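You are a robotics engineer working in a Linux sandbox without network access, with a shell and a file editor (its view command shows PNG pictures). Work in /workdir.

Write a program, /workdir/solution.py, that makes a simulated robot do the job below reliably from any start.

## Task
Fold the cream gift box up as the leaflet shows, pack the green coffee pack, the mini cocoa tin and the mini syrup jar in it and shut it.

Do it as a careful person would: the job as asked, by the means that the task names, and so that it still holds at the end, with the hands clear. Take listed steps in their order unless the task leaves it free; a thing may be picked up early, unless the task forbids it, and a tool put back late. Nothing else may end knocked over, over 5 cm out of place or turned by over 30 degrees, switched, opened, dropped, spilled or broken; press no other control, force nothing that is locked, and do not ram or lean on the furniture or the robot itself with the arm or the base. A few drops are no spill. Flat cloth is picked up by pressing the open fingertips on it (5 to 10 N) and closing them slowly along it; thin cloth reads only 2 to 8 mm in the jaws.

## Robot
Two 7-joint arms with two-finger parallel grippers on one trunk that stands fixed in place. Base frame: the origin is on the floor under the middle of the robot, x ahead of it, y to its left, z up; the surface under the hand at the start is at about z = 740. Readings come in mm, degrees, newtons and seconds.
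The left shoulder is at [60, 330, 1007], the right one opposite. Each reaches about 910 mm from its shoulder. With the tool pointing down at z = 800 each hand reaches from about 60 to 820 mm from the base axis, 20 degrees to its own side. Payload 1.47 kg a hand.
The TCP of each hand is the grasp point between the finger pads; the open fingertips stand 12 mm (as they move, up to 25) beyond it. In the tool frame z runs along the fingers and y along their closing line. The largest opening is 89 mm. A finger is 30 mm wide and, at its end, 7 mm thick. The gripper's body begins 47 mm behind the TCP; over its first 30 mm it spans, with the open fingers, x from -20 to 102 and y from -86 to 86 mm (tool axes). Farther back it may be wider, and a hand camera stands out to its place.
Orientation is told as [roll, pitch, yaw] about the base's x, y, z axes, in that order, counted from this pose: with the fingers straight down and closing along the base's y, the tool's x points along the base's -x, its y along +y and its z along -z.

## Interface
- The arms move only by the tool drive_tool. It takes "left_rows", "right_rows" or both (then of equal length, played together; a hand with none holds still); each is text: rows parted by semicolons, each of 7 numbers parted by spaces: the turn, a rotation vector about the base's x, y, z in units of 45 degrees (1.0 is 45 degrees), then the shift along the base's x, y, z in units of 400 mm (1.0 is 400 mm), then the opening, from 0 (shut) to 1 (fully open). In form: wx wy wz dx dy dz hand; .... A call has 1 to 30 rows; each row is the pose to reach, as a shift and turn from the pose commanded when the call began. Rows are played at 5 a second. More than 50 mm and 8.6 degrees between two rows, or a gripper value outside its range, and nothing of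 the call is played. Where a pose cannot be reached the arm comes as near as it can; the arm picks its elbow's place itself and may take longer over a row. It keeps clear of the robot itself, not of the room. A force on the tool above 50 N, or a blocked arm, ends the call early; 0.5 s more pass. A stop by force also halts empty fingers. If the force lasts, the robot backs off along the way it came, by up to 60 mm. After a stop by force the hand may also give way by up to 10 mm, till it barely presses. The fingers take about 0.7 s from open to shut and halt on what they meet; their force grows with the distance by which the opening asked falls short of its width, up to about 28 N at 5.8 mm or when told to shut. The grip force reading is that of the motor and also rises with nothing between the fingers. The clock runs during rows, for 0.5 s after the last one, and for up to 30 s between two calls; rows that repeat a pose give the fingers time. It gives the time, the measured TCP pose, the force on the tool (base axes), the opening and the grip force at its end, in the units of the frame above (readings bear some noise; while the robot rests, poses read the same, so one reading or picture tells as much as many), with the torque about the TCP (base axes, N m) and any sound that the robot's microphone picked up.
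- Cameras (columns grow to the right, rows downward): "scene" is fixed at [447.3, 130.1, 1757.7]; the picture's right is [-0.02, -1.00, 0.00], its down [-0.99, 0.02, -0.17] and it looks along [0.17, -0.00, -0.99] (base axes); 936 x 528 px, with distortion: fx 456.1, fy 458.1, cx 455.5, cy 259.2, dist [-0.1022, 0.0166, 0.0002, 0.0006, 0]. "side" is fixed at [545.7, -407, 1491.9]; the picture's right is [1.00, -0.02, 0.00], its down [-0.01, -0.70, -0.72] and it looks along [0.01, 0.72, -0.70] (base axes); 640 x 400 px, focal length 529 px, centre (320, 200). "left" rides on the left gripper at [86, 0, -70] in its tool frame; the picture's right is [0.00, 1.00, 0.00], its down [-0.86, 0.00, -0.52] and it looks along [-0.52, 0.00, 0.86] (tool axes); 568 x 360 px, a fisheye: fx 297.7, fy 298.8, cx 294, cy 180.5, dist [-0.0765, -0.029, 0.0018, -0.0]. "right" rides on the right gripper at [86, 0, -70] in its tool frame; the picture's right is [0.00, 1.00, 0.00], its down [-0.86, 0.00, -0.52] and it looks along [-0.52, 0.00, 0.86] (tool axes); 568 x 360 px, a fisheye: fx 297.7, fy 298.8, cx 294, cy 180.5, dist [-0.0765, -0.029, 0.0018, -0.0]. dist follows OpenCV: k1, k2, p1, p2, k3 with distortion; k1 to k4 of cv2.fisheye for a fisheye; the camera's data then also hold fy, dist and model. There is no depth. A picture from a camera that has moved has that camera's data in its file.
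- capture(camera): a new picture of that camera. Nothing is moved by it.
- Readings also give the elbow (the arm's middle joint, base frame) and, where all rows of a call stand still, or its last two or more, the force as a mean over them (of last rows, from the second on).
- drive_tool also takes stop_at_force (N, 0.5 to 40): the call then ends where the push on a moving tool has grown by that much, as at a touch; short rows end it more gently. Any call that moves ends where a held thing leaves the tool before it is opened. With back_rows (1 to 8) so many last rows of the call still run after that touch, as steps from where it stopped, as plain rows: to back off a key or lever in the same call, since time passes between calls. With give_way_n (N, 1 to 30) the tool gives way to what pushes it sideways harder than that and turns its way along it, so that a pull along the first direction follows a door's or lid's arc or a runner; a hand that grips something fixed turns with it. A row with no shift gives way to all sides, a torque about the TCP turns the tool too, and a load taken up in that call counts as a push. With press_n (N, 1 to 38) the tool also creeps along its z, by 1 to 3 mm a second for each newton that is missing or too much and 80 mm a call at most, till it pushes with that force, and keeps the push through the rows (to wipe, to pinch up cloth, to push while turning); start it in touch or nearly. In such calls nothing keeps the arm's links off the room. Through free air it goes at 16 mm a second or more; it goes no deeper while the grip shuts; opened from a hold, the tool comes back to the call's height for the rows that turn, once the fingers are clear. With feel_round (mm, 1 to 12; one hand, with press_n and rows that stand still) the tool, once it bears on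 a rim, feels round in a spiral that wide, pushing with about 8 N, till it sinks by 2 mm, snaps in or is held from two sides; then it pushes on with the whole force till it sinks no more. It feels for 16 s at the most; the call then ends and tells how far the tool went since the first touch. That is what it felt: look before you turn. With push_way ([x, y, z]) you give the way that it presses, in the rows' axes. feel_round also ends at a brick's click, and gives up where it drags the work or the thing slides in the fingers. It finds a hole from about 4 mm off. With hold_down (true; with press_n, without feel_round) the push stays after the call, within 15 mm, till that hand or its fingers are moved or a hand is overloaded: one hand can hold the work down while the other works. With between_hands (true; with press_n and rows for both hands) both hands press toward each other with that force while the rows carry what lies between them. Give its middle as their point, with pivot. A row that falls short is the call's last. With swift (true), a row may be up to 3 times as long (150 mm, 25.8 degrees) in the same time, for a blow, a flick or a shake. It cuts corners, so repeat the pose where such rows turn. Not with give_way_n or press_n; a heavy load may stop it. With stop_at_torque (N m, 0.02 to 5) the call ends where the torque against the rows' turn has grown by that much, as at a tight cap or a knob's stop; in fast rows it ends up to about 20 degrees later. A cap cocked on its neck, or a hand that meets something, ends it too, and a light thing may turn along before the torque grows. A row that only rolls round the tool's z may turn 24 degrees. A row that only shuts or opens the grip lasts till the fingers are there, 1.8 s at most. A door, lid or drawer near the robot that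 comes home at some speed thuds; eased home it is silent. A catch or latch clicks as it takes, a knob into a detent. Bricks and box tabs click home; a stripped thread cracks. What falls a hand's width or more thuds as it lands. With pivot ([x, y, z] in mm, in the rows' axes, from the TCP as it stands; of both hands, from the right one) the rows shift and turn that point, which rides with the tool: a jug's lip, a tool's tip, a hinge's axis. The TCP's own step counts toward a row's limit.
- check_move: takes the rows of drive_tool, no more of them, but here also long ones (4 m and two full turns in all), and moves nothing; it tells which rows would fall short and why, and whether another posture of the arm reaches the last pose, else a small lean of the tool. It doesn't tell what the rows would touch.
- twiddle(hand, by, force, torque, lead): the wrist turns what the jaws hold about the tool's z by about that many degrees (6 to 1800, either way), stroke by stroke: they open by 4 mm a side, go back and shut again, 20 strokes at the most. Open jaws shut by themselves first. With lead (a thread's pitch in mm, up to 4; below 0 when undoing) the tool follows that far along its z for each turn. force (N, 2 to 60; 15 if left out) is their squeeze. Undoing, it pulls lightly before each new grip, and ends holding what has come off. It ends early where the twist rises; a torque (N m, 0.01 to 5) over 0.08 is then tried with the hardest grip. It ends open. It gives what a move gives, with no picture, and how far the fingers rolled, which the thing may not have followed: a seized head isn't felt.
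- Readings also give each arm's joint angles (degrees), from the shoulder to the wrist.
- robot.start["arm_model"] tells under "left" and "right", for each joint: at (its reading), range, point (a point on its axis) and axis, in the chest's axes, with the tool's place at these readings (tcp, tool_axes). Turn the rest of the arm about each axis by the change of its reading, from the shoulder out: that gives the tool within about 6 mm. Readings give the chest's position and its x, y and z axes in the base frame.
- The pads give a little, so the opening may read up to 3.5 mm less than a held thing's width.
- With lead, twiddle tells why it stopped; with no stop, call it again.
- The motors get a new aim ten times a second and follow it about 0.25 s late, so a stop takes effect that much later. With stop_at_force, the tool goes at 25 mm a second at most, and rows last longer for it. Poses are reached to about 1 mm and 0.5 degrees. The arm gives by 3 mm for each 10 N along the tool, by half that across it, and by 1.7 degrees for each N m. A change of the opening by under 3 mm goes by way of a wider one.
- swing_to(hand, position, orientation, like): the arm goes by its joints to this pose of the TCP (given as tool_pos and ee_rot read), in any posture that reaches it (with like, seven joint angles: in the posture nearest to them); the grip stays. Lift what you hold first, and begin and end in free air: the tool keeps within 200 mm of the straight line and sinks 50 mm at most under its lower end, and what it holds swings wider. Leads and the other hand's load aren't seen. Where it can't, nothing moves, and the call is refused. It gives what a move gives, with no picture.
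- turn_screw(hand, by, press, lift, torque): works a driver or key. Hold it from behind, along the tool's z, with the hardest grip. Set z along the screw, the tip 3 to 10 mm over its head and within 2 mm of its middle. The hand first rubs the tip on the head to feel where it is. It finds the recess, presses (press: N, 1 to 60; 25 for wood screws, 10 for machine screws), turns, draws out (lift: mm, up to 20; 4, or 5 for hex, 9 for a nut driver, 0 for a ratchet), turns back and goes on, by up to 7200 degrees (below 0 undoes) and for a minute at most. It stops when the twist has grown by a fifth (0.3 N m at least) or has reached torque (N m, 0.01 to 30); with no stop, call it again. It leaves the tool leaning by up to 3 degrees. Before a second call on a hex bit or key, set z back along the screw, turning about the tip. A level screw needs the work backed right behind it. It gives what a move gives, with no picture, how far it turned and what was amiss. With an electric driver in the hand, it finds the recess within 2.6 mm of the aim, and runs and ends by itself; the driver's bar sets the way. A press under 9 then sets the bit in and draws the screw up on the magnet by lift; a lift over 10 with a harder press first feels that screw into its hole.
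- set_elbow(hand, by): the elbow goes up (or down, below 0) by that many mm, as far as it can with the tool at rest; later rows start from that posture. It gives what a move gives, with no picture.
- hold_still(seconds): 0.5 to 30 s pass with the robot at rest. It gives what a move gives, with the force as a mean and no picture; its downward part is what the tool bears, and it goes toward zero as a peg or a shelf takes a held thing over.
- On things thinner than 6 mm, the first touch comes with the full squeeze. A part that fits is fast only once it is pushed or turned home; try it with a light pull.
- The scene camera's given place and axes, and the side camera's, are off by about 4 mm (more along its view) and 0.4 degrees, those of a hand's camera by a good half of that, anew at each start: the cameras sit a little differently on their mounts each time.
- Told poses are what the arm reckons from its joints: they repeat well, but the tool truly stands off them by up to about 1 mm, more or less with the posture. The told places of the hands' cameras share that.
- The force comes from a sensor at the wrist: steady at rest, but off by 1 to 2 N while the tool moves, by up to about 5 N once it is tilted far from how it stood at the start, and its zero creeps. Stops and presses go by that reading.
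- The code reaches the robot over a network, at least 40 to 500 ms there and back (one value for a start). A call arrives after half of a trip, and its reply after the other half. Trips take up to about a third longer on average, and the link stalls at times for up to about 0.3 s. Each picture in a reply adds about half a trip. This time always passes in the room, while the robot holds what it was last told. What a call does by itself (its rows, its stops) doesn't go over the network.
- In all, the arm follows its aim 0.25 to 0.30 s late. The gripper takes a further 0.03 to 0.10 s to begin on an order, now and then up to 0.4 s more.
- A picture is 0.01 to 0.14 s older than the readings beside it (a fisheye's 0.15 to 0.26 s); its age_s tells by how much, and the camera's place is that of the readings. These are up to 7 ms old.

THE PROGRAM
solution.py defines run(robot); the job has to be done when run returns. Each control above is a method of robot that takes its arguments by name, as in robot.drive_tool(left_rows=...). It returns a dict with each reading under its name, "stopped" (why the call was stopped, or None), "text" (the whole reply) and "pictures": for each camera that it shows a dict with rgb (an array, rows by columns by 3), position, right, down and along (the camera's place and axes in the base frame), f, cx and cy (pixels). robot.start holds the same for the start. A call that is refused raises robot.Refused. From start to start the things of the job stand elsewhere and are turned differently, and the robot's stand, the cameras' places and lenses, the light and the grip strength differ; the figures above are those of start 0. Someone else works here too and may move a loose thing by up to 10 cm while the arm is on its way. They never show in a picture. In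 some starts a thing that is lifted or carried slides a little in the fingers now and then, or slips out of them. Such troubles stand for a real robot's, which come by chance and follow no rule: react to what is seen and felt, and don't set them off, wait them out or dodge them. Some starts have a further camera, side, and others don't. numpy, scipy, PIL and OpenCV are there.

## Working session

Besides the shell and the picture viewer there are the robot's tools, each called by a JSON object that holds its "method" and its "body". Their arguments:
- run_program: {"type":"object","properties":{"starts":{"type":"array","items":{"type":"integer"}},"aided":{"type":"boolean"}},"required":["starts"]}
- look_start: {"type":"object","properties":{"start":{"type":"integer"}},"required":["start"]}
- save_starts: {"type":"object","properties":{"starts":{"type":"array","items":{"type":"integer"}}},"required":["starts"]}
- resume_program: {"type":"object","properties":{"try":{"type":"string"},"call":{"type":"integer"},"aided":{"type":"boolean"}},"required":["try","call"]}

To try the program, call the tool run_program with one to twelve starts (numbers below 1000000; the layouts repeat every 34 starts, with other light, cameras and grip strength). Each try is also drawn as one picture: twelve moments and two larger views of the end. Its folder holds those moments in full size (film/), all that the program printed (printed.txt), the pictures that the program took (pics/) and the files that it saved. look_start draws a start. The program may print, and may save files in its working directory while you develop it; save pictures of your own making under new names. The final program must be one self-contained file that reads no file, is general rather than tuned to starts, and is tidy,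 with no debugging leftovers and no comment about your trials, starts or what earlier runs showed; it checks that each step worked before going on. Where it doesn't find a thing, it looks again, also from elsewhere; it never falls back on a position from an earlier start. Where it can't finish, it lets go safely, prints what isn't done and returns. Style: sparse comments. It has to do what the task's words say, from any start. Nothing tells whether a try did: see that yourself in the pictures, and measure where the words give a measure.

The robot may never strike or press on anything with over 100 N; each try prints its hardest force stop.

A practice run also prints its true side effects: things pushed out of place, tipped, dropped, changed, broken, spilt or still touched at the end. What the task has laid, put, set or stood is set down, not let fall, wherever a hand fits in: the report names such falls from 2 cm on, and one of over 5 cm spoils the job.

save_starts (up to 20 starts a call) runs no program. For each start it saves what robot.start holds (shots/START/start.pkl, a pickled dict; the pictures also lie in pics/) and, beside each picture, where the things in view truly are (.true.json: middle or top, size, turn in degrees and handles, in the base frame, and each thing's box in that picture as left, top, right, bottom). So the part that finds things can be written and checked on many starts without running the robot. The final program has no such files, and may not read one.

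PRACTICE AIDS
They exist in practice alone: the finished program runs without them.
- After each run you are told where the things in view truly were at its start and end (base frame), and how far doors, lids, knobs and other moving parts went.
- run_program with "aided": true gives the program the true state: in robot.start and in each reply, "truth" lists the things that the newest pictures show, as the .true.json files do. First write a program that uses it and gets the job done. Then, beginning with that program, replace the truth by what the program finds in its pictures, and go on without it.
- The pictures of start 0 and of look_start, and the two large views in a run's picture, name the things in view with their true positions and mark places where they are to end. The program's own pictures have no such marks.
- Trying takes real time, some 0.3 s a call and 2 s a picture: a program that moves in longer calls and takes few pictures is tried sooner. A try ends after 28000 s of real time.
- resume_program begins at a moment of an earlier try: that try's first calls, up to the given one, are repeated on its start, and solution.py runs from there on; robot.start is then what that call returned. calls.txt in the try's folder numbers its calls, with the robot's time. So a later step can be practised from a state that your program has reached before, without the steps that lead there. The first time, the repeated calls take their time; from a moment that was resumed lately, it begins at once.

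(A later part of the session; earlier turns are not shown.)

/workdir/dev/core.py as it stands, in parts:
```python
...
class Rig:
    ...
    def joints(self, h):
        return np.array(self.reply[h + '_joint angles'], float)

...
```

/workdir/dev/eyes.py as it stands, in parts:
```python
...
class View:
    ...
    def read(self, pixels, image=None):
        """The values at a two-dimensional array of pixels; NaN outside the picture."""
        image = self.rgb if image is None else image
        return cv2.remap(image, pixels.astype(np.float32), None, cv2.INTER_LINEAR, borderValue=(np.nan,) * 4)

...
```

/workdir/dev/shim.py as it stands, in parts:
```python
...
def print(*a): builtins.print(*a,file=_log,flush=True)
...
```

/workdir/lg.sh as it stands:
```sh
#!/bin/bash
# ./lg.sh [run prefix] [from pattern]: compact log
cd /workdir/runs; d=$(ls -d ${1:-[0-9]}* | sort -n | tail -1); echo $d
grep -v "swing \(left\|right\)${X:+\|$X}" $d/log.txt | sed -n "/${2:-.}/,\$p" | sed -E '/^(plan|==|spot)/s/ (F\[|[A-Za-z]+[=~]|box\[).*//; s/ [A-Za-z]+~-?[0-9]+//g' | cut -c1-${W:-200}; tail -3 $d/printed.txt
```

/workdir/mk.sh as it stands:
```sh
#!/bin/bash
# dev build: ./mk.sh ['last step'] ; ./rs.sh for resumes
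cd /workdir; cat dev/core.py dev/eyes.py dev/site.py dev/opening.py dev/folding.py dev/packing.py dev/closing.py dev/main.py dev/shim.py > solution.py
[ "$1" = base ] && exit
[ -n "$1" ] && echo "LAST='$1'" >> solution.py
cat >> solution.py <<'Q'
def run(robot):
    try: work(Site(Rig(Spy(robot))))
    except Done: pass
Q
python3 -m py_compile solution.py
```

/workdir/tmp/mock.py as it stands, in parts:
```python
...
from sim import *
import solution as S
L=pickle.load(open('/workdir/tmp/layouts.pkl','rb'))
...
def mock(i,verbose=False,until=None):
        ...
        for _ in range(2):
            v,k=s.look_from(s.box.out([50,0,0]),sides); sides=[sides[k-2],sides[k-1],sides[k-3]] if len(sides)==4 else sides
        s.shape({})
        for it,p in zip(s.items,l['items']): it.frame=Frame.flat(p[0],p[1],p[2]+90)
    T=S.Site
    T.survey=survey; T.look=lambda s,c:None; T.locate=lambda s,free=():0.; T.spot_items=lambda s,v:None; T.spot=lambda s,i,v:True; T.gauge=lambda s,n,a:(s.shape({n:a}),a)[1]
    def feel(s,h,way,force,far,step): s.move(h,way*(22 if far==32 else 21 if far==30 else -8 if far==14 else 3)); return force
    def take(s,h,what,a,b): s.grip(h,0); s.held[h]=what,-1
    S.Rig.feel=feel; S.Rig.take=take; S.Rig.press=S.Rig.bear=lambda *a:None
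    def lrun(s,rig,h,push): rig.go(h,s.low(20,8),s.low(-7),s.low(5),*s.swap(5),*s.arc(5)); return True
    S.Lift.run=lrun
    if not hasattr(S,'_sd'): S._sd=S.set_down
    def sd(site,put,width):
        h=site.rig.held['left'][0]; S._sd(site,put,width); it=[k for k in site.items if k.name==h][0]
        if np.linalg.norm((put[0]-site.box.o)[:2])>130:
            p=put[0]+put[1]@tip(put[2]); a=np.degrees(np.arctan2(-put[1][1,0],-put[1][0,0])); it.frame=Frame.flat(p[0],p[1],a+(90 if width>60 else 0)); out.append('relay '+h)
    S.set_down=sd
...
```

```bash
cd /workdir; python3 - <<'P'
s=open('tmp/mock.py').read()
s=s.replace("S.Rig.press=S.Rig.bear=lambda *a:None","S.Rig.press=lambda *a:None; S.Rig.bear=lambda s,*a:setattr(s,'clicks',s.clicks+1); S.met=lambda *a:(1,1)")
s=s.replace("22 if far==32 else 21 if far==30 else -8 if far==14 else 3","22 if far==32 else 3")
s=s.replace("import solution as S","import importlib.util,shutil,tempfile\n_f=tempfile.mktemp('.py'); open(_f,'w').write(''.join(open('/workdir/dev/%s.py'%k).read() for k in 'core eyes site opening folding packing closing main'.split()))\n_s=importlib.util.spec_from_file_location('S',_f); S=importlib.util.module_from_spec(_s); _s.loader.exec_module(S); np.set_printoptions(precision=1,suppress=True,linewidth=200)")
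open('tmp/mock.py','w').write(s)
P
cat tmp/sim.py | head -60; ./mk.sh; (OMP_NUM_THREADS=1 nohup python3 tmp/mock.py all > tmp/mock_all.txt 2>&1 &) ; sleep 60; cat tmp/mock_all.txt
```

```text
import sys,os,json; sys.path.insert(0,'/workdir'); os.chdir('/workdir/tmp')
from solution import *
import builtins; print=builtins.print
def fromlog(run,i=-1):
    r=json.loads(open(f'/workdir/runs/{run}/joints.txt').read().split('\n')[:-1][i])
    s={'chest position':[0,0,1007.],'arm_model':MODEL}
    for j,h in enumerate(HANDS):
        for k,n in enumerate(('_joint angles','_tool_pos','_ee_rot','_elbow','_force','_finger_gap')): s[h+n]=r[1+6*j+k]
    class R: start=s
    return Rig(R)
def survey(rig,h,path,verbose=True):
    rig.mind(OTHER[h],[]); arm=rig.arm[h]; res=[]
    for q0 in arm.postures(*path[0][:2]):
        c,q=rig.rehearse(h,q0,path[:1]+path); res.append(c)
        if verbose: print(round(c),q0.round(),q.round())
    return max(res,default=-999)
def handpts(gap):
    """points on the hand's hull (tool frame)"""
    t=tip(gap)[2]; P=[]
    for s in(-1,1):
        for d,xw,th in((0,15,6),(10,15,6),(10,8,13),(25,15,6),(40,8,13),(40,15,6),(55,12,20)):
            for x in(-xw,0,xw): P+= [[x,s*(gap/2+th),t-d],[x,s*gap/2,t-d]]
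        for d in(58,72): P+=[[x,s*(52+gap*.3),23.7-d] for x in(-12,12)]
    for d in(70,85,100,120,150):
        P+=[[x,y,23.7-d] for x in(-20,0,37) for y in(-52,-26,0,26,52)]
    P+=[[x,y,23.7-d] for x in(-58,-33) for y in(-25,25) for d in(108,146)]
    P+=[[86+x,y,-70+z] for x in(-18,18) for y in(-18,18) for z in(-18,18)]
    return np.array(P,float)
def dist(pose,solids):
    P=pose[0]+handpts(pose[2])@pose[1].T; out=[]
    for f,lo,hi in solids:
        p=f.into(P); d=np.linalg.norm(p-np.clip(p,lo,hi),axis=1); out.append(d.min())
    return np.round(out,1),round(P[:,2].min()-TABLE,1)
def why(rig,h,q,transit=False):
    arm=rig.arm[h]; c,r,n=arm.spheres(q),arm.RADII,arm.LINKS
    apart=np.linalg.norm(c[:,None]-rig.others[0][None],axis=2)-r[:,None]-r[None]-20; apart[n:,n:]+=35 if transit else 60
    return dict(lim=round((3*np.minimum(q-arm.low,arm.high-q)).min()),wall=round((rig.wall-c[:,1]-r).min()),table=round((c[:n,2]-r[:n]-TABLE).min()),apart=(round(apart.min()),tuple(map(int,np.unravel_index(apart.argmin(),apart.shape)))),sing=round(3*np.hypot(q[[1,5]],(np.abs(q[[2,4]])-90)/2).min()-30))
class Refused(Exception): pass
class Mock:
    """kinematic stand-in"""
    Refused=Refused
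    def __init__(s,start):
        s.start=dict(start); rig=Rig(s); s.arm=rig.arm; s.q={h:rig.joints(h) for h in HANDS}; s.c=dict(rig.cmd); s.t=0; s.trace=[]; s.hook=None
    def reply(s):
        r={'stopped':None,'t':s.t,'pictures':{}}
        for h in HANDS:
            p,R,g=s.c[h]
            r.update({h+'_tool_pos':p,h+'_ee_rot':Rotation.from_matrix(R@DOWN.T).as_euler('xyz',degrees=True).tolist(),h+'_finger_gap':g,h+'_force':[0,0,0],h+'_joint angles':s.q[h].tolist()})
            r[h+'_tool_pos']=p.tolist(); r[h+'_elbow']=[0,0,0]
        return r
    def drive_tool(s,**kw):
        rows={h:np.array([r.split() for r in kw[h+'_rows'].split(';')],float) for h in HANDS if h+'_rows' in kw}; c0=dict(s.c)
        for i in range(len(next(iter(rows.values())))):
            for h,r in rows.items():
                r=r[i]; s.c[h]=(c0[h][0]+400*r[3:6],Rotation.from_rotvec(np.radians(45*r[:3])).as_matrix()@c0[h][1],r[6]*SPAN)
                s.q[h],miss,_=s.arm[h].ik(s.q[h],*s.c[h][:2])
                if s.hook: s.hook(h,s.q,s.c,miss)
            s.t+=.2
        s.t+=.7; return s.reply()
    def swing_to(s,hand,position,orientation,like):
 0 home [467. -39.] t503 cpu9 low {'lock the left wall': 10, 'lock the right wall': 2} []
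 1 home [478.  18.] t493 cpu9 low {} []
 2 home [478. -37.] t569 cpu16 low {'lock the left wall': 11, 'lock the right wall': 11} ['relay coffee pack']
 3 home [474.  15.] t523 cpu11 low {'shut the lid': 9} []
 4 home [465.  63.] t493 cpu9 low {} []
 5 home [448. -35.] t530 cpu11 low {'turn in the right ears': 3, 'lock the left wall': 10, 'lock the right wall': 3} []
 6 home [325.  18.] t240 cpu12 low {'lock the left wall': -9} ['FAIL lock the left wall: the left arm has no room for its next move']
 7 home [478.  13.] t521 cpu13 low {'shut the lid': 10} ['relay coffee pack', 'relay cocoa tin']
 8 home [475.  17.] t486 cpu8 low {'shut the lid': 9} []
 9 home [519.  18.] t483 cpu8 low {} []
10 home [472.  19.] t489 cpu8 low {'shut the lid': 9} []
```

{"method": "run_program", "body": {"starts": [1,2,4,9], "aided": true}}

```text
start 1: the program ran to its end; ended at 720 s after 458 calls; force stops 1, the hardest at 50 N; side effects: none; picture: runs/054_start1/film.png
truly, at the start (base frame, mm): cream gift box middle [570.0, 143.0, 741.0], turned -116.0 degrees; green coffee pack middle [759.0, 431.0, 756.0], turned 97.0 degrees; cream gift box inside top [574.0, 141.0, 743.0], turned -116.0 degrees; mini cocoa tin middle [601.0, 444.0, 758.0], turned -62.0 degrees; mini syrup jar middle [676.0, 416.0, 760.0], turned 114.0 degrees; cream gift box right front ear middle [454.0, 74.0, 741.0], turned to -0.0 degrees (shut 90.0, open 0.0); cream gift box right wall top middle [506.0, 10.0, 741.0], turned to -0.0 degrees (shut 90.0, open 0.0); cream gift box right outer wall middle [519.0, 36.0, 741.0], turned to -0.0 degrees (shut 90.0, open 0.0); cream gift box right inner wall middle [494.0, -16.0, 741.0], turned to 0.0 degrees (shut 90.0, open 0.0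); cream gift box right back ear middle [590.0, 9.0, 741.0], turned to 0.0 degrees (shut 90.0, open 0.0); cream gift box front wall middle [501.0, 176.0, 741.0], turned to 0.0 degrees (shut 90.0, open 0.0); cream gift box back wall middle [640.0, 110.0, 741.0], turned to -0.0 degrees (shut 90.0, open 0.0); cream gift box right lid wing middle [665.0, -14.0, 741.0], turned to 0.0 degrees (shut 90.0, open 0.0); cream gift box lid middle [708.0, 77.0, 741.0], turned to -0.0 degrees (shut 90.0, open 0.0); cream gift box left front ear middle [550.0, 277.0, 741.0], turned to -0.0 degrees (shut 90.0, open 0.0); cream gift box left outer wall middle [622.0, 250.0, 741.0], turned to -0.0 degrees (shut 90.0, open 0.0)
truly, at the end (base frame, mm): cream gift box middle [476.0, 25.0, 741.0], turned -90.0 degrees; green coffee pack middle [478.0, 73.0, 759.0], turned 91.0 degrees; cream gift box inside top [480.0, 25.0, 743.0], turned -90.0 degrees; mini cocoa tin middle [499.0, 17.0, 761.0], turned -124.0 degrees; mini syrup jar middle [461.0, -22.0, 763.0], turned 84.0 degrees; cream gift box left wall top middle [476.0, 115.0, 793.0], turned to 84.5 degrees (shut 90.0, open 0.0); cream gift box left front ear middle [443.0, 115.0, 768.0], turned to 89.5 degrees (shut 90.0, open 0.0); cream gift box left outer wall middle [476.0, 118.0, 767.0], turned to 89.4 degrees (shut 90.0, open 0.0); cream gift box left lid wing middle [475.0, 107.0, 773.0], turned to 88.7 degrees (shut 90.0, open 0.0); cream gift box left inner wall middle [476.0, 111.0, 768.0], turned to 94.6 degrees (shut 90.0, open 0.0); cream gift box left back ear middle [504.0, 115.0, 765.0], turned to 89.4 degrees (shut 90.0, open 0.0); cream gift box tuck flap middle [426.0, 25.0, 769.0], turned to 89.5 degrees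 (shut 90.0, open 0.0); cream gift box front wall middle [421.0, 25.0, 767.0], turned to 82.8 degrees (shut 90.0, open 0.0); cream gift box lid middle [476.0, 25.0, 792.0], turned to 89.4 degrees (shut 90.0, open 0.0); cream gift box right wall top middle [475.0, -66.0, 793.0], turned to 82.1 degrees (shut 90.0, open 0.0); cream gift box right front ear middle [443.0, -65.0, 768.0], turned to 89.4 degrees (shut 90.0, open 0.0)
truly, parts that move: cream gift box right front ear turns from 90 (shut) to 0 (open) degrees: -0 at the start, -0 to 150.7 on the way, 89.4 at the end; cream gift box right wall top turns from 90 (shut) to 0 (open) degrees: -0 at the start, -0 to 88.2 on the way, 82.1 at the end; cream gift box right outer wall turns from 90 (shut) to 0 (open) degrees: -0 at the start, -0 to 90.3 on the way, 89.5 at the end; cream gift box right inner wall turns from 90 (shut) to 0 (open) degrees: 0 at the start, 0 to 106.5 on the way, 97 at the end; cream gift box right back ear turns from 90 (shut) to 0 (open) degrees: 0 at the start, -0.8 to 144.8 on the way, 89.4 at the end; cream gift box front wall turns from 90 (shut) to 0 (open) degrees: 0 at the start, 0 to 91.2 on the way, 82.8 at the end; cream gift box back wall turns from 90 (shut) to 0 (open) degrees: -0 at the start, -0 to 139.6 on the way, 91.5 at the end; cream gift box right lid wing turns from 90 (shut) to 0 (open) degrees: 0 at the start, -1.3 to 172 on the way, 88.8 at the end

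start 2: the program ran to its end; ended at 846 s after 426 calls; force stops 0; side effects: none; picture: runs/054_start2/film.png
truly, at the start (base frame, mm): cream gift box middle [682.0, 93.0, 741.0], turned 100.0 degrees; green coffee pack middle [768.0, 401.0, 756.0], turned -52.0 degrees; cream gift box inside top [678.0, 92.0, 743.0], turned 100.0 degrees; mini cocoa tin middle [674.0, 330.0, 758.0], turned 148.0 degrees; mini syrup jar middle [594.0, 329.0, 760.0], turned 14.0 degrees; cream gift box left lid wing middle [548.0, -32.0, 741.0], turned to 0.0 degrees (shut 90.0, open 0.0); cream gift box tuck flap middle [461.0, 56.0, 741.0], turned to -0.0 degrees (shut 90.0, open 0.0); cream gift box lid middle [532.0, 67.0, 741.0], turned to -0.0 degrees (shut 90.0, open 0.0); cream gift box left back ear middle [626.0, -31.0, 741.0], turned to 0.0 degrees (shut 90.0, open 0.0); cream gift box back wall middle [606.0, 80.0, 741.0], turned to -0.0 degrees (shut 90.0, open 0.0); cream gift box right lid wing middle [514.0, 166.0, 741.0], turned to 0.0 degrees (shut 90.0, open 0.0); cream gift box left outer wall middle [702.0, -25.0, 741.0], turned to -0.0 degrees (shut 90.0, open 0.0); cream gift box left wall top middle [707.0, -53.0, 741.0], turned to -0.0 degrees (shut 90.0, open 0.0); cream gift box left inner wall middle [711.0, -81.0, 741.0], turned to 0.0 degrees (shut 90.0, open 0.0); cream gift box right back ear middle [589.0, 191.0, 741.0], turned to 0.0 degrees (shut 90.0, open 0.0); cream gift box left front ear middle [775.0, -5.0, 741.0], turned to -0.0 degrees (shut 90.0, open 0.0)
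truly, at the end (base frame, mm): cream gift box middle [476.0, -33.0, 741.0], turned -88.0 degrees; green coffee pack middle [477.0, 17.0, 759.0], turned -85.0 degrees; cream gift box inside top [480.0, -33.0, 743.0], turned -88.0 degrees; mini cocoa tin middle [499.0, -40.0, 761.0], turned 121.0 degrees; mini syrup jar middle [465.0, -80.0, 763.0], turned -15.0 degrees; cream gift box left wall top middle [474.0, 57.0, 793.0], turned to 82.4 degrees (shut 90.0, open 0.0); cream gift box left front ear middle [441.0, 56.0, 768.0], turned to 89.7 degrees (shut 90.0, open 0.0); cream gift box left outer wall middle [473.0, 61.0, 767.0], turned to 89.5 degrees (shut 90.0, open 0.0); cream gift box right wall top middle [479.0, -123.0, 793.0], turned to 81.2 degrees (shut 90.0, open 0.0); cream gift box left lid wing middle [473.0, 49.0, 774.0], turned to 90.4 degrees (shut 90.0, open 0.0); cream gift box left inner wall middle [474.0, 54.0, 769.0], turned to 96.8 degrees (shut 90.0, open 0.0); cream gift box right front ear middle [446.0, -124.0, 768.0], turned to 89.6 degrees (shut 90.0, open 0.0); cream gift box left back ear middle [502.0, 58.0, 765.0], turned to 89.4 degrees (shut 90.0, open 0.0); cream gift box right outer wall middle [479.0, -126.0, 767.0], turned to 89.5 degrees (shut 90.0, open 0.0); cream gift box right lid wing middle [478.0, -115.0, 774.0], turned to 90.4 degrees (shut 90.0, open 0.0); cream gift box right inner wall middle [479.0, -119.0, 769.0], turned to 97.9 degrees (shut 90.0, open 0.0)
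truly, parts that move: cream gift box left lid wing turns from 90 (shut) to 0 (open) degrees: 0 at the start, 0 to 172 on the way, 90.4 at the end; cream gift box tuck flap turns from 90 (shut) to 0 (open) degrees: -0 at the start, -3.9 to 110.5 on the way, 89.6 at the end; cream gift box lid turns from 90 (shut) to 0 (open) degrees: -0 at the start, -0.1 to 89.2 on the way, 89.2 at the end; cream gift box left back ear turns from 90 (shut) to 0 (open) degrees: 0 at the start, -5.1 to 148.3 on the way, 89.4 at the end; cream gift box back wall turns from 90 (shut) to 0 (open) degrees: -0 at the start, -0 to 139.7 on the way, 91.5 at the end; cream gift box right lid wing turns from 90 (shut) to 0 (open) degrees: 0 at the start, -1.3 to 172 on the way, 90.4 at the end; cream gift box left outer wall turns from 90 (shut) to 0 (open) degrees: -0 at the start, -0 to 89.9 on the way, 89.5 at the end; cream gift box left wall top turns from 90 (shut) to 0 (open) degrees: -0 at the start, -0 to 98 on the way, 82.4 at the end

start 4: the program ran to its end; ended at 618 s after 371 calls; force stops 0; side effects: none; picture: runs/054_start4/film.png
truly, at the start (base frame, mm): cream gift box middle [466.0, 243.0, 741.0], turned -81.0 degrees; green coffee pack middle [565.0, 427.0, 756.0], turned 144.0 degrees; cream gift box inside top [470.0, 244.0, 743.0], turned -81.0 degrees; mini cocoa tin middle [595.0, 542.0, 758.0], turned 55.0 degrees; mini syrup jar middle [480.0, 497.0, 760.0], turned -165.0 degrees; cream gift box left inner wall middle [438.0, 417.0, 741.0], turned to 0.0 degrees (shut 90.0, open 0.0); cream gift box left wall top middle [443.0, 389.0, 741.0], turned to -0.0 degrees (shut 90.0, open 0.0); cream gift box right inner wall middle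 [494.0, 69.0, 741.0], turned to 0.0 degrees (shut 90.0, open 0.0); cream gift box right wall top middle [490.0, 97.0, 741.0], turned to -0.0 degrees (shut 90.0, open 0.0); cream gift box left front ear middle [374.0, 342.0, 741.0], turned to -0.0 degrees (shut 90.0, open 0.0); cream gift box left outer wall middle [447.0, 361.0, 741.0], turned to -0.0 degrees (shut 90.0, open 0.0); cream gift box right outer wall middle [485.0, 126.0, 741.0], turned to -0.0 degrees (shut 90.0, open 0.0); cream gift box right front ear middle [409.0, 120.0, 741.0], turned to -0.0 degrees (shut 90.0, open 0.0); cream gift box left back ear middle [523.0, 366.0, 741.0], turned to 0.0 degrees (shut 90.0, open 0.0); cream gift box right back ear middle [559.0, 144.0, 741.0], turned to 0.0 degrees (shut 90.0, open 0.0); cream gift box right lid wing middle [633.0, 168.0, 741.0], turned to 0.0 degrees (shut 90.0, open 0.0)
truly, at the end (base frame, mm): cream gift box middle [465.0, 64.0, 741.0], turned -89.0 degrees; green coffee pack middle [468.0, 112.0, 759.0], turned 91.0 degrees; cream gift box inside top [469.0, 64.0, 743.0], turned -89.0 degrees; mini cocoa tin middle [486.0, 58.0, 761.0], turned -36.0 degrees; mini syrup jar middle [450.0, 17.0, 763.0], turned 165.0 degrees; cream gift box left wall top middle [463.0, 155.0, 793.0], turned to 83.3 degrees (shut 90.0, open 0.0); cream gift box left front ear middle [430.0, 154.0, 768.0], turned to 89.6 degrees (shut 90.0, open 0.0); cream gift box left outer wall middle [463.0, 158.0, 767.0], turned to 89.5 degrees (shut 90.0, open 0.0); cream gift box left lid wing middle [462.0, 147.0, 773.0], turned to 88.8 degrees (shut 90.0, open 0.0); cream gift box left inner wall middle [463.0, 151.0, 769.0], turned to 95.8 degrees (shut 90.0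, open 0.0); cream gift box left back ear middle [491.0, 155.0, 765.0], turned to 89.4 degrees (shut 90.0, open 0.0); cream gift box lid middle [465.0, 64.0, 792.0], turned to 89.6 degrees (shut 90.0, open 0.0); cream gift box tuck flap middle [415.0, 63.0, 769.0], turned to 89.4 degrees (shut 90.0, open 0.0); cream gift box front wall middle [410.0, 63.0, 767.0], turned to 82.6 degrees (shut 90.0, open 0.0); cream gift box back wall middle [515.0, 65.0, 767.0], turned to 91.5 degrees (shut 90.0, open 0.0); cream gift box right wall top middle [466.0, -26.0, 793.0], turned to 81.7 degrees (shut 90.0, open 0.0)
truly, parts that move: cream gift box left inner wall turns from 90 (shut) to 0 (open) degrees: 0 at the start, 0 to 105.6 on the way, 95.8 at the end; cream gift box left wall top turns from 90 (shut) to 0 (open) degrees: -0 at the start, -0 to 93.8 on the way, 83.3 at the end; cream gift box right inner wall turns from 90 (shut) to 0 (open) degrees: 0 at the start, 0 to 104.6 on the way, 97.4 at the end; cream gift box right wall top turns from 90 (shut) to 0 (open) degrees: -0 at the start, -0 to 89.1 on the way, 81.7 at the end; cream gift box left front ear turns from 90 (shut) to 0 (open) degrees: -0 at the start, -0 to 152.1 on the way, 89.6 at the end; cream gift box left outer wall turns from 90 (shut) to 0 (open) degrees: -0 at the start, -0 to 89.9 on the way, 89.5 at the end; cream gift box right outer wall turns from 90 (shut) to 0 (open) degrees: -0 at the start, -0 to 90.5 on the way, 89.5 at the end; cream gift box right front ear turns from 90 (shut) to 0 (open) degrees: -0 at the start, -0 to 155.3 on the way, 89.5 at the end

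start 9: the program ran to its end; ended at 757 s after 428 calls; force stops 0; side effects: none; picture: runs/054_start9/film.png
truly, at the start (base frame, mm): cream gift box middle [592.0, 122.0, 741.0], turned -61.0 degrees; green coffee pack middle [820.0, 325.0, 756.0], turned -173.0 degrees; cream gift box inside top [595.0, 124.0, 743.0], turned -61.0 degrees; mini cocoa tin middle [670.0, 469.0, 758.0], turned 106.0 degrees; mini syrup jar middle [556.0, 424.0, 760.0], turned 48.0 degrees; cream gift box front wall middle [525.0, 85.0, 741.0], turned to 0.0 degrees (shut 90.0, open 0.0); cream gift box right front ear middle [580.0, -13.0, 741.0], turned to -0.0 degrees (shut 90.0, open 0.0); cream gift box left front ear middle [471.0, 183.0, 741.0], turned to -0.0 degrees (shut 90.0, open 0.0); cream gift box left inner wall middle [507.0, 276.0, 741.0], turned to -0.0 degrees (shut 90.0, open 0.0); cream gift box right outer wall middle [649.0, 18.0, 741.0], turned to -0.0 degrees (shut 90.0, open 0.0); cream gift box right wall top middle [663.0, -8.0, 741.0], turned to -0.0 degrees (shut 90.0, open 0.0); cream gift box left wall top middle [520.0, 251.0, 741.0], turned to -0.0 degrees (shut 90.0, open 0.0); cream gift box left outer wall middle [534.0, 226.0, 741.0], turned to -0.0 degrees (shut 90.0, open 0.0); cream gift box right inner wall middle [677.0, -32.0, 741.0], turned to 0.0 degrees (shut 90.0, open 0.0); cream gift box back wall middle [659.0, 159.0, 741.0], turned to -0.0 degrees (shut 90.0, open 0.0); cream gift box right back ear middle [712.0, 60.0, 741.0], turned to 0.0 degrees (shut 90.0, open 0.0)
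truly, at the end (base frame, mm): cream gift box middle [517.0, 18.0, 741.0], turned -88.0 degrees; green coffee pack middle [518.0, 67.0, 759.0], turned -88.0 degrees; cream gift box inside top [521.0, 18.0, 743.0], turned -88.0 degrees; mini cocoa tin middle [542.0, 11.0, 761.0], turned 47.0 degrees; mini syrup jar middle [504.0, -30.0, 763.0], turned 19.0 degrees; cream gift box left wall top middle [514.0, 108.0, 793.0], turned to 85.5 degrees (shut 90.0, open 0.0); cream gift box left front ear middle [482.0, 107.0, 768.0], turned to 89.6 degrees (shut 90.0, open 0.0); cream gift box left outer wall middle [514.0, 112.0, 767.0], turned to 89.4 degrees (shut 90.0, open 0.0); cream gift box left lid wing middle [514.0, 100.0, 774.0], turned to 89.3 degrees (shut 90.0, open 0.0); cream gift box left inner wall middle [514.0, 105.0, 768.0], turned to 93.7 degrees (shut 90.0, open 0.0); cream gift box left back ear middle [543.0, 109.0, 765.0], turned to 89.4 degrees (shut 90.0, open 0.0); cream gift box tuck flap middle [468.0, 16.0, 769.0], turned to 89.8 degrees (shut 90.0, open 0.0); cream gift box front wall middle [463.0, 16.0, 767.0], turned to 82.8 degrees (shut 90.0, open 0.0); cream gift box lid middle [517.0, 18.0, 792.0], turned to 89.0 degrees (shut 90.0, open 0.0); cream gift box right wall top middle [520.0, -72.0, 793.0], turned to 82.3 degrees (shut 90.0, open 0.0); cream gift box right front ear middle [488.0, -73.0, 768.0], turned to 89.4 degrees (shut 90.0, open 0.0)
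truly, parts that move: cream gift box front wall turns from 90 (shut) to 0 (open) degrees: 0 at the start, 0 to 91.6 on the way, 82.8 at the end; cream gift box right front ear turns from 90 (shut) to 0 (open) degrees: -0 at the start, -0 to 150.1 on the way, 89.4 at the end; cream gift box left front ear turns from 90 (shut) to 0 (open) degrees: -0 at the start, -0 to 153.6 on the way, 89.6 at the end; cream gift box left inner wall turns from 90 (shut) to 0 (open) degrees: -0 at the start, -0 to 104.2 on the way, 93.7 at the end; cream gift box right outer wall turns from 90 (shut) to 0 (open) degrees: -0 at the start, -0 to 90.5 on the way, 89.5 at the end; cream gift box right wall top turns from 90 (shut) to 0 (open) degrees: -0 at the start, -0 to 89.4 on the way, 82.3 at the end; cream gift box left wall top turns from 90 (shut) to 0 (open) degrees: -0 at the start, -0 to 97.9 on the way, 85.5 at the end; cream gift box left outer wall turns from 90 (shut) to 0 (open) degrees: -0 at the start, -0 to 89.8 on the way, 89.4 at the end
```

```bash
cd /workdir; cat tmp/mock_all.txt | tail -23; for d in runs/054_*; do echo $d; grep -E "^(Trouble|Not done|While|The box)" $d/log.txt | cut -c1-200; tail -2 $d/printed.txt; done
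```

```text
11 home [463. -38.] t524 cpu11 low {'raise the back wall': 5, 'lock the left wall': 10, 'lock the right wall': 2} ['relay coffee pack']
12 home [493. 134.] t34 cpu7 low {'raise the front wall': 9} ['FAIL raise the front wall: neither hand can get at the front wall']
13 home [594.  99.] t47 cpu32 low {'raise the back wall': -116} ['FAIL raise the back wall: the left arm has no room for its next move']
14 home [466.  68.] t514 cpu11 low {} []
15 home [476. -37.] t504 cpu8 low {'lock the left wall': 11, 'lock the right wall': 11} []
16 home [466.  67.] t481 cpu8 low {} []
17 home [475. -32.] t500 cpu8 low {'lock the right wall': 9} []
18 home [463. -36.] t492 cpu8 low {'lock the left wall': 11, 'lock the right wall': 3} []
19 home [476.  65.] t479 cpu9 low {} []
20 home [466. 116.] t410 cpu7 low {'fold the left wing': -30} ['FAIL fold the left wing: the right arm has no room for its next move']
21 home [475.  11.] t510 cpu14 low {'shut the lid': 9} []
22 home [445. -42.] t245 cpu6 low {'lock the left wall': 7, 'lock the right wall': 0} ['FAIL lock the right wall: the left arm has no room for its next move']
23 home [465. -33.] t482 cpu12 low {'lock the right wall': 4} []
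24 home [472. -33.] t499 cpu11 low {'lock the right wall': 7} []
25 home [475. -33.] t500 cpu11 low {'lock the right wall': 9} []
26 home [466. -40.] t502 cpu13 low {'lock the left wall': 9, 'lock the right wall': 1} []
27 home [467.  14.] t491 cpu13 low {} []
28 home [525.  13.] t490 cpu17 low {} ['relay coffee pack']
29 home [473.  62.] t500 cpu18 low {} ['relay cocoa tin']
30 home [474.  63.] t493 cpu15 low {'pack the cocoa tin': 9} ['relay syrup jar']
31 home [344.  14.] t238 cpu9 low {'lock the left wall': -6} ['FAIL lock the left wall: the left arm has no room for its next move']
32 home [471.  15.] t503 cpu15 low {'pack the cocoa tin': 3, 'shut the lid': 7} ['relay cocoa tin']
33 home [466.  18.] t525 cpu13 low {'turn in the right ears': 10, 'shut the lid': 2} []
runs/054_start1
Trouble in the step "raise the front wall": a move was stopped: stopped in row 1 (right hand): the force on the tool passed its limit at 50 N (the readings are from after the stop); the commanded pose
While letting go: a move was stopped: the hand fell short
The box is folded, packed and shut.
runs/054_start2
The box is folded, packed and shut.
runs/054_start4
The box is folded, packed and shut.
runs/054_start9
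Trouble in the step "pack the coffee pack": the left arm has no room for its next move
The box is folded, packed and shut.
```

```bash
cd /workdir
X='^plan [0-9] least [2-9][0-9]\|^plan [0-9] least 1[0-9][0-9]\|^spot\|^take' W=170 ./lg.sh 054_start1 | sed -E 's/ (Lfe|Lbe|Rfe|Rbe)=(89|90)//g; s/ c[0-9]+ t/ t/'
```

```text
054_start1
== find the box t0 
survey [97.1 94.8 99.3] [-1.8  0.3 -8.8 -0.2 -0.   0.1] [ 1.7  1.2 -1.  -0.2  0.  -0.1] t25  box[570, 143, 741] -26 t0
== raise the front wall t25 
locate [570.6 143. ] -25.7 share 0.76/0.76 t38  box[570, 143, 741] -26 t0
locate [570.8 143. ] -25.7 share 0.71/0.71 t50  box[570, 143, 741] -26 t0
level 1.5 L t54 F[-0.7  0.1  1.8] gap25.6/0.1  box[570, 143, 741] -26 t0
   ! call 39 stopped in row 1 (right hand): the force on the tool passed its limit at 50 N (the reading {}
Trouble in the step "raise the front wall": a move was stopped: stopped in row 1 (right hand): the force on the tool passed its limit at 50 N (the readings are from after
While letting go: a move was stopped: the hand fell short
== raise the front wall t75 
locate [572.4 142.2] -26.6 share 0.76/0.77 t87  box[572, 142, 742] -27 t0
locate [572.5 142.2] -26.6 share 0.71/0.71 t97  box[572, 142, 741] -27 t0
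level 0.7 L t102 F[0.5 0.3 1.5] gap25.9/0.4  box[572, 142, 741] -27 t0
edge at 5.0 L t109 F[-7.8  3.8  3.7] gap25.6/0.3  box[572, 142, 741] -27 t0
lifted L t119 F[0.1 0.  0. ] gap25.6/0.1 F=55 box[577, 140, 741] -28 t0
locate [575.1 140.6] -28.5 share 0.91/0.91 t134 F=55 box[575, 140, 742] -28 t0
gauge front 56 (100/13) t134 F=55 box[575, 140, 742] -28 t0
== raise the back wall t134
locate [575.1 140.6] -28.5 share 0.93/0.93 t134 F=55 box[575, 140, 742] -28 t0
gauge front 56 (99/13) t134 F=55 box[575, 140, 742] -28 t0
locate [575.  140.5] -28.5 share 0.81/0.81 t145 F=55 box[575, 140, 742] -28 t0
locate [476.2  16. ] -0.0 share 0.41/0.41 t159 F=89 box[476, 16, 742] 0 t1
tipped R t175 F[ 1.8 -0.8 -1.6] gap2.9/20.0 F=50 B=40 box[489, 16, 775] 0 t40
pushed L t192 F[ 7.4  0.8 19.8] gap0.0/18.7 F=45 B=140 lid=4 tuck=-4 Lbe=-5 box[474, 16, 741] 0 t0
gauge back 64 (59/6) t198 F=90 B=66 box[476, 16, 742] 0 t0
== turn in the left ears t198
locate [477.9  15.7] 0.1 share 0.43/0.43 t198 F=89 B=66 box[477, 16, 742] 0 t0
rear L t210 F[0.2 1.5 1. ] gap0.0/19.0 F=89 B=62 Lbe=145 box[478, 15, 742] 0 t1
front L t216 F[1.3 0.6 0.7] gap0.0/18.6 F=89 B=62 Lfe=151 Lbe=75 box[476, 16, 742] 0 t0
risen L t227 F[0.2 0.8 0.5] gap0.0/16.9 F=58 Lfe=85 Lbe=86 Lo=83 Lt=8 Li=7 box[476, 16, 742] 0 t0
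gauge left wall 34 (82/46) t231 F=90 B=62 Lfe=83 Lo=34 box[476, 16, 742] 0 t0
== turn in the right ears t231
plan 0 least 13 swing L t231
locate [478.4  14. ] -0.0 share 0.37/0.36 t247 F=88 B=62 Lfe=82 Lbe=74 Lo=34 box[478, 15, 742] 0 t1
plan 0 least 16 R t247
rear R t258 F[-0.5 -0.6  1.1] gap0.0/17.4 F=88 B=65 Lfe=81 Lbe=74 Lo=32 Rbe=145 box[479, 16, 742] 0 t1
front R t264 F[ 0.3 -0.2  0.5] gap0.0/17.7 F=88 Lfe=81 Lbe=74 Lo=31 Rfe=151 Rbe=73 box[478, 15, 742] 0 t1
risen R t275 F[-0.6 -0.4  0.3] gap0.0/16.5 F=58 Lfe=76 Lbe=74 Lo=31 Rfe=84 Rbe=85 Ro=81 Rt=8 Ri=7 box[478, 16, 742] 0 t0
gauge right wall 36 (14/12) t280 F=88 B=62 Lfe=81 Lbe=74 Lo=30 Rfe=81 Ro=33 box[478, 16, 742] 0 t1
== lock the left wall t280
locate [478.8  16.5] -0.0 share 0.40/0.42 t280 F=88 B=62 Lfe=81 Lbe=74 Lo=30 Rfe=82 Ro=33 box[478, 16, 742] 0 t1
ears R t301 F[1.3 2.4 6.8] gap2.9/20.5 F=91 Lfe=84 Lbe=74 Lo=28 Ro=28 box[477, 16, 742] 0 t0
gauge back 87 (35/4) t301 F=91 Lfe=84 Lbe=74 Lo=28 Ro=28 box[477, 16, 742] 0 t0
locate [474.7  18.4] -1.1 share 0.30/0.30 t304 F=91 B=85 Lfe=84 Ro=28 box[477, 16, 742] 0 t0
gauge front 96 (10/1) t304 F=91 B=85 Lfe=84 Ro=28 box[477, 16, 742] 0 t0
down L t319 F[ 1.4 -2.   1.3] gap36.4/0.9 Lo=89 Lt=97 Li=58 Ro=28 box[477, 15, 741] 0 t0
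squeezed L t323 F[ 0.2 -0.8  0.8] gap9.7/5.8 Lo=90 Lt=72 Li=108 Ro=26 box[476, 18, 742] -1 t0
   ! call 200  {'heard': 'click'}
drawn L t326 F[ 0.6 -1.8  9. ] gap9.7/6.6 Lo=90 Lt=82 Li=98 Ro=26 box[477, 18, 741] -1 t0
let go L t330 F[ 0.1 -0.3 -0.1] gap0.0/18.7 Lo=90 Lt=82 Li=97 Ro=26 box[476, 18, 742] 0 t0
rim at 56.5 L t335 F[-0.7  0.  11.4] gap0.0/17.1 Lo=90 Lt=86 Li=93 Ro=26 box[476, 18, 741] 0 t0
== lock the right wall t336
locate [475.8  18.2] -0.5 share 0.23/0.22 t336 Lo=89 Lt=86 Li=93 Ro=26 box[476, 18, 742] 0 t0
locate [477.1  19.2] -0.6 share 0.32/0.32 t354 F=83 Lo=90 Lt=86 Li=94 Rfe=76 Rbe=74 box[477, 18, 741] 0 t0
down R t368 F[-0.5  1.2  2.6] gap36.4/0.6 Lo=90 Lt=86 Li=94 Ro=90 Rt=88 Ri=61 box[478, 19, 741] 0 t0
   ! call 230 stopped in row 11 (right hand): the held thing left the tool; the commanded pose is now th {}
squeezed R t374 F[-0.9 -0.7  0.4] gap9.7/6.2 Lo=90 Lt=86 Li=94 Ro=90 Rt=74 Ri=106 box[477, 19, 742] 0 t0
   ! call 234  {'heard': 'click'}
drawn R t377 F[-0.4  1.5  8.7] gap9.7/6.4 Lo=90 Lt=86 Li=94 Ro=90 Rt=81 Ri=100 box[477, 19, 742] 0 t0
let go R t381 F[-0.4  0.4  0.8] gap0.0/18.9 Lo=90 Lt=86 Li=94 Ro=89 Rt=81 Ri=98 box[477, 19, 742] 0 t0
rim at 56.6 R t385 F[-0.8 -0.3 11.9] gap0.0/17.0 Lo=90 Lt=86 Li=94 Ro=90 Rt=82 Ri=97 box[477, 18, 741] 0 t0
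== pack the coffee pack t398
down at 4.0 L t429 F[-0.9 -0.4  4.4] gap41.0/22.5 F=83 B=83 Lo=89 Lt=85 Li=94 Ri=97 box[477, 19, 741] 0 t0
plan 0 least 18 L t437
locate [477.9  19.7] -0.5 share 0.64/0.64 t446 F=83 B=83 Lo=89 Lt=85 Li=94 Rt=82 box[477, 19, 741] 0 t0
down at -2.0 L t462 F[-1.2  0.3  4.5] gap41.0/22.9 F=83 B=83 Lo=89 Lt=85 Li=94 Rt=82 Ri=97 box[477, 19, 741] 0 t0
== pack the cocoa tin t464
down at -2.0 L t492 F[-1.4 -0.3  4.7] gap43.9/22.7 F=83 B=83 Lo=89 Lt=85 Li=94 Ri=97 box[477, 20, 741] 0 t0
locate [478.4  20.5] -0.4 share 0.23/0.23 t514 F=83 B=83 Lo=89 Lt=85 Li=94 Rt=82 box[477, 20, 741] 0 t0
down at 4.0 L t527 F[-1.   0.4  3.7] gap43.2/22.3 F=83 B=83 Lt=85 Li=94 Ro=89 Rt=82 Ri=97 box[477, 20, 741] 0 t0
== pack the syrup jar t530
locate [477.5  25. ] -0.2 share 0.47/0.47 t543 F=83 B=83 Lo=89 Lt=85 Li=94 Rt=82 box[477, 24, 741] 0 t0
down at -2.0 L t559 F[-1.5  0.9  4.1] gap39.6/22.8 F=83 B=83 Lt=85 Li=94 Ro=89 Rt=82 Ri=97 box[477, 24, 741] 0 t0
== bend the tuck flap t562
locate [477.2  24.4] -0.3 share 0.63/0.64 t562 F=83 B=83 Lt=85 Ro=89 Rt=82 Ri=97 box[477, 24, 741] 0 t0
== fold the right wing t590
locate [479.   24.4] -0.5 share 0.59/0.59 t590 F=83 tuck=54 Lo=89 Lt=84 Li=95 Rt=82 box[478, 24, 741] 0 t0
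wing R t610 F[-4.  -2.7  2.3] gap0.0/19.0 F=83 B=83 tuck=59 Ro=89 Rt=82 Ri=97 Rw=172 box[477, 24, 742] 0 t0
gauge right wing 90 (21/1) t625 F=83 B=83 tuck=54 Ro=89 Rt=82 Ri=97 Rw=89 box[477, 24, 741] 0 t0
== fold the left wing t625
locate [477.3  24.7] -0.3 share 0.75/0.75 t625 F=83 B=83 tuck=54 Ro=89 Rt=82 Ri=97 Rw=89 box[477, 24, 741] 0 t0
wing L t651 F[-2.1  2.4  1.6] gap0.0/18.5 F=83 B=83 tuck=60 Lo=89 Lt=84 Li=95 Lw=172 Rw=89 box[477, 24, 741] 0 t0
gauge left wing 92 (26/15) t669 F=83 tuck=54 Lo=89 Lt=84 Li=95 Lw=89 Rt=82 Rw=89 box[477, 24, 741] 0 t0
== shut the lid t669
locate [476.9  24.4] -0.5 share 0.72/0.72 t669 F=83 tuck=54 Lo=89 Lt=84 Li=95 Lw=89 Rt=82 Rw=89 box[477, 24, 741] 0 t0
lid R t694 F[-0.1 -0.1  3.5] gap35.6/4.3 F=83 B=92 lid=57 tuck=114 Lo=89 Lt=84 Li=95 Lw=89 Rw=89 box[478, 24, 741] 0 t0
lid R t696 F[0.2 1.8 3.7] gap37.4/4.5 F=83 B=92 lid=64 tuck=106 Lo=89 Lt=84 Li=95 Lw=89 Rw=89 box[480, 24, 741] 0 t0
lid R t698 F[ 0.  -0.9  2. ] gap42.1/1.4 F=83 B=92 lid=70 tuck=97 Lo=89 Lt=84 Li=95 Lw=89 Rw=89 box[481, 24, 741] 0 t0
lid R t699 F[1.3 0.5 4.3] gap60.8/2.1 F=83 B=92 lid=70 tuck=97 Lo=89 Lt=84 Li=95 Lw=89 Rw=89 box[476, 25, 741] 0 t0
lid R t700 F[1.1 1.1 3.7] gap60.8/1.7 F=83 B=92 lid=79 tuck=95 Lo=89 Lt=84 Li=95 Lw=89 Rw=89 box[476, 25, 741] 0 t0
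lid R t701 F[0.2 0.7 2.3] gap60.5/1.0 F=83 B=92 lid=89 tuck=90 Lo=89 Lt=84 Li=95 Lw=89 box[476, 25, 741] 0 t0
plan 0 least 11 swing R t706
locate [475.5  25.1] -0.1 share 0.79/0.78 t716 F=83 B=92 lid=89 tuck=90 Lt=84 Ro=90 Rt=82 Ri=97 Rw=89 box[476, 25, 741] 0 t0
lid angle 84 [61.5 62.2 56.3 52.9 49.6 48.6 44.9 47.3] t716 F=83 B=92 lid=89 tuck=90 Lt=84 Ro=90 Rt=82 Ri=97 Rw=89 box[476, 25, 741] 0 t0
The box is folded, packed and shut.
```

```bash
cd /workdir; cat > tmp/jl.py <<'P'
import json,sys,glob,numpy as np
np.set_printoptions(precision=1,suppress=True,linewidth=220)
d=glob.glob('/workdir/runs/'+sys.argv[1]+'*')[0]
for l in open(d+'/joints.txt'):
    r=json.loads(l)
    if int(sys.argv[2])<=r[0]<=int(sys.argv[3]):
        if len(sys.argv)>4: print(r[0],'L',np.array(r[1]).round(),' R',np.array(r[7]).round())
        else: print(r[0],'L',np.array(r[2]),np.array(r[5]),r[6],' R',np.array(r[8]),np.array(r[11]),r[12])
P
python3 tmp/jl.py 054_start1 14 46; sed -n '30,44p' runs/054_start1/calls.txt | tr '\n' ';'
```

```text
14 L [497.8 220.  809.7] [-0.1 -0.2 -0.1] 25.6  R [553.9  86.8 823.5] [ 0.1  0.2 -0.5] 0.0
17 L [497.8 219.9 809.7] [0.2 0.  0. ] 25.6  R [569.6 118.1 774.6] [ 0.1  0.7 -0.4] 0.0
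18 L [497.8 219.8 809.6] [ 0.  -0.1  0.1] 25.6  R [569.2 118.1 772.8] [ 0.2  0.4 -0.4] 0.0
19 L [497.8 219.8 809.7] [ 0.2 -0.2  0. ] 25.6  R [569.1 118.  771.6] [-0.1  0.   1.3] 0.0
20 L [497.7 219.8 809.7] [ 0.2 -0.1  0.2] 25.6  R [569.2 118.1 771.5] [-1.5 -0.9  4.5] 0.0
21 L [497.7 219.8 809.8] [ 0.1 -0.2  0. ] 25.6  R [569.2 118.1 771.3] [-1.7 -1.4  8.8] 0.0
22 L [497.5 219.8 809.9] [ 0.1 -0.1  0. ] 25.6  R [569.1 118.  771.1] [-4.3 -2.8 15.5] 0.0
23 L [497.5 219.7 809.9] [ 0.1 -0.2 -0.1] 25.6  R [568.8 117.8 770.7] [-3.5 -1.5 19.8] 0.0
24 L [497.4 219.9 810.1] [ 0.  -0.2 -0.1] 25.6  R [568.7 117.7 770.7] [-3.  -2.2 24.5] 0.0
25 L [497.4 220.  810.1] [ 0.1 -0.1 -0.1] 25.6  R [568.5 117.6 770.6] [-1.1  0.1 25.5] 0.0
26 L [497.4 219.9 810.2] [ 0.  -0.1  0. ] 25.6  R [568.5 117.6 770.6] [-2.4 -0.7 28.4] 0.0
27 L [497.4 220.  810.1] [ 0.2  0.  -0.1] 25.6  R [568.4 117.5 770.6] [-0.3  1.6 27.3] 0.0
30 L [497.3 219.6 770. ] [ 0.3 -0.1  0.3] 25.6  R [568.4 117.5 770.6] [-0.3  1.4 27.7] 0.0
31 L [497.8 219.7 769.4] [ 0.1 -0.1  0.1] 25.6  R [568.4 117.5 770.6] [-0.4  1.4 27.5] 0.0
32 L [497.8 219.7 769.5] [ 0.2 -0.1  0.1] 25.6  R [568.4 117.5 770.6] [-0.2  1.5 27.2] 0.0
33 L [497.4 219.4 768.4] [-0.7  0.1  1.8] 25.6  R [568.4 117.5 770.6] [-0.1  1.8 27.2] 0.0
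34 L [473.5 231.2 766.4] [0.2 0.3 0.3] 25.6  R [568.4 117.5 770.6] [-0.1  1.4 27.3] 0.0
35 L [478.9 228.5 766. ] [0.1 0.  0. ] 25.6  R [568.4 117.5 770.6] [-0.1  1.5 27.4] 0.0
36 L [479.8 228.4 766. ] [-1.5  0.   0.3] 25.6  R [568.4 117.5 770.6] [ 0.   1.7 27.2] 0.0
37 L [480.  228.2 766. ] [-3.7  1.6  1.2] 25.6  R [568.4 117.5 770.6] [ 0.   1.4 27.4] 0.0
38 L [480.2 228.2 766. ] [-6.1  2.2  2.5] 25.6  R [568.4 117.5 770.6] [ 0.1  1.6 27.2] 0.0
39 L [482.4 227.8 765.4] [ 0.   0.  -0.1] 25.6  R [569.4 117.4 771.1] [0.8 1.1 1.5] 0.0
40 L [482.7 228.4 836.1] [ 0.2 -0.1  0. ] 25.6  R [569.  117.2 771. ] [0.6 0.5 2. ] 0.0
41 L [482.7 228.5 835.8] [0.1 0.1 0. ] 25.6  R [551.6  80.2 827.7] [ 0.  -0.2 -0.7] 0.0
42 L [482.5 228.4 921. ] [ 0.3 -0.2  0.2] 25.6  R [551.7  80.7 827.3] [ 0.   0.1 -0.4] 0.0
43 L [ 329.8  300.2 1023.6] [0.1 0.1 0.1] 25.6  R [551.6  80.6 827.3] [ 0.2  0.  -0.3] 0.0
44 L [ 329.8  300.2 1023.7] [ 0.2 -0.1  0. ] 39.6  R [551.7  80.6 827.4] [ 0.1  0.3 -0.3] 0.0
45 L [ 330.   300.  1023.7] [ 0.2 -0.2  0. ] 39.6  R [ 329.5 -379.3 1023.1] [ 0.1  0.3 -0.1] 39.6
46 L [ 329.8  300.2 1093.1] [ 0.3 -0.3 -0.2] 39.6  R [ 329.8 -379.1 1023.1] [-0.3  0.  -0.1] 39.6
30 52.1 s drive_tool;31 52.9 s drive_tool;32 53.7 s drive_tool;33 54.5 s drive_tool;34 56.3 s drive_tool;35 57.5 s drive_tool;36 58.3 s drive_tool;37 59.1 s drive_tool;38 59.9 s drive_tool;39 61.1 s drive_tool;40 62.7 s drive_tool;41 64.3 s drive_tool;42 65.4 s drive_tool;43 71.0 s swing_to;44 72.0 s drive_tool;
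```

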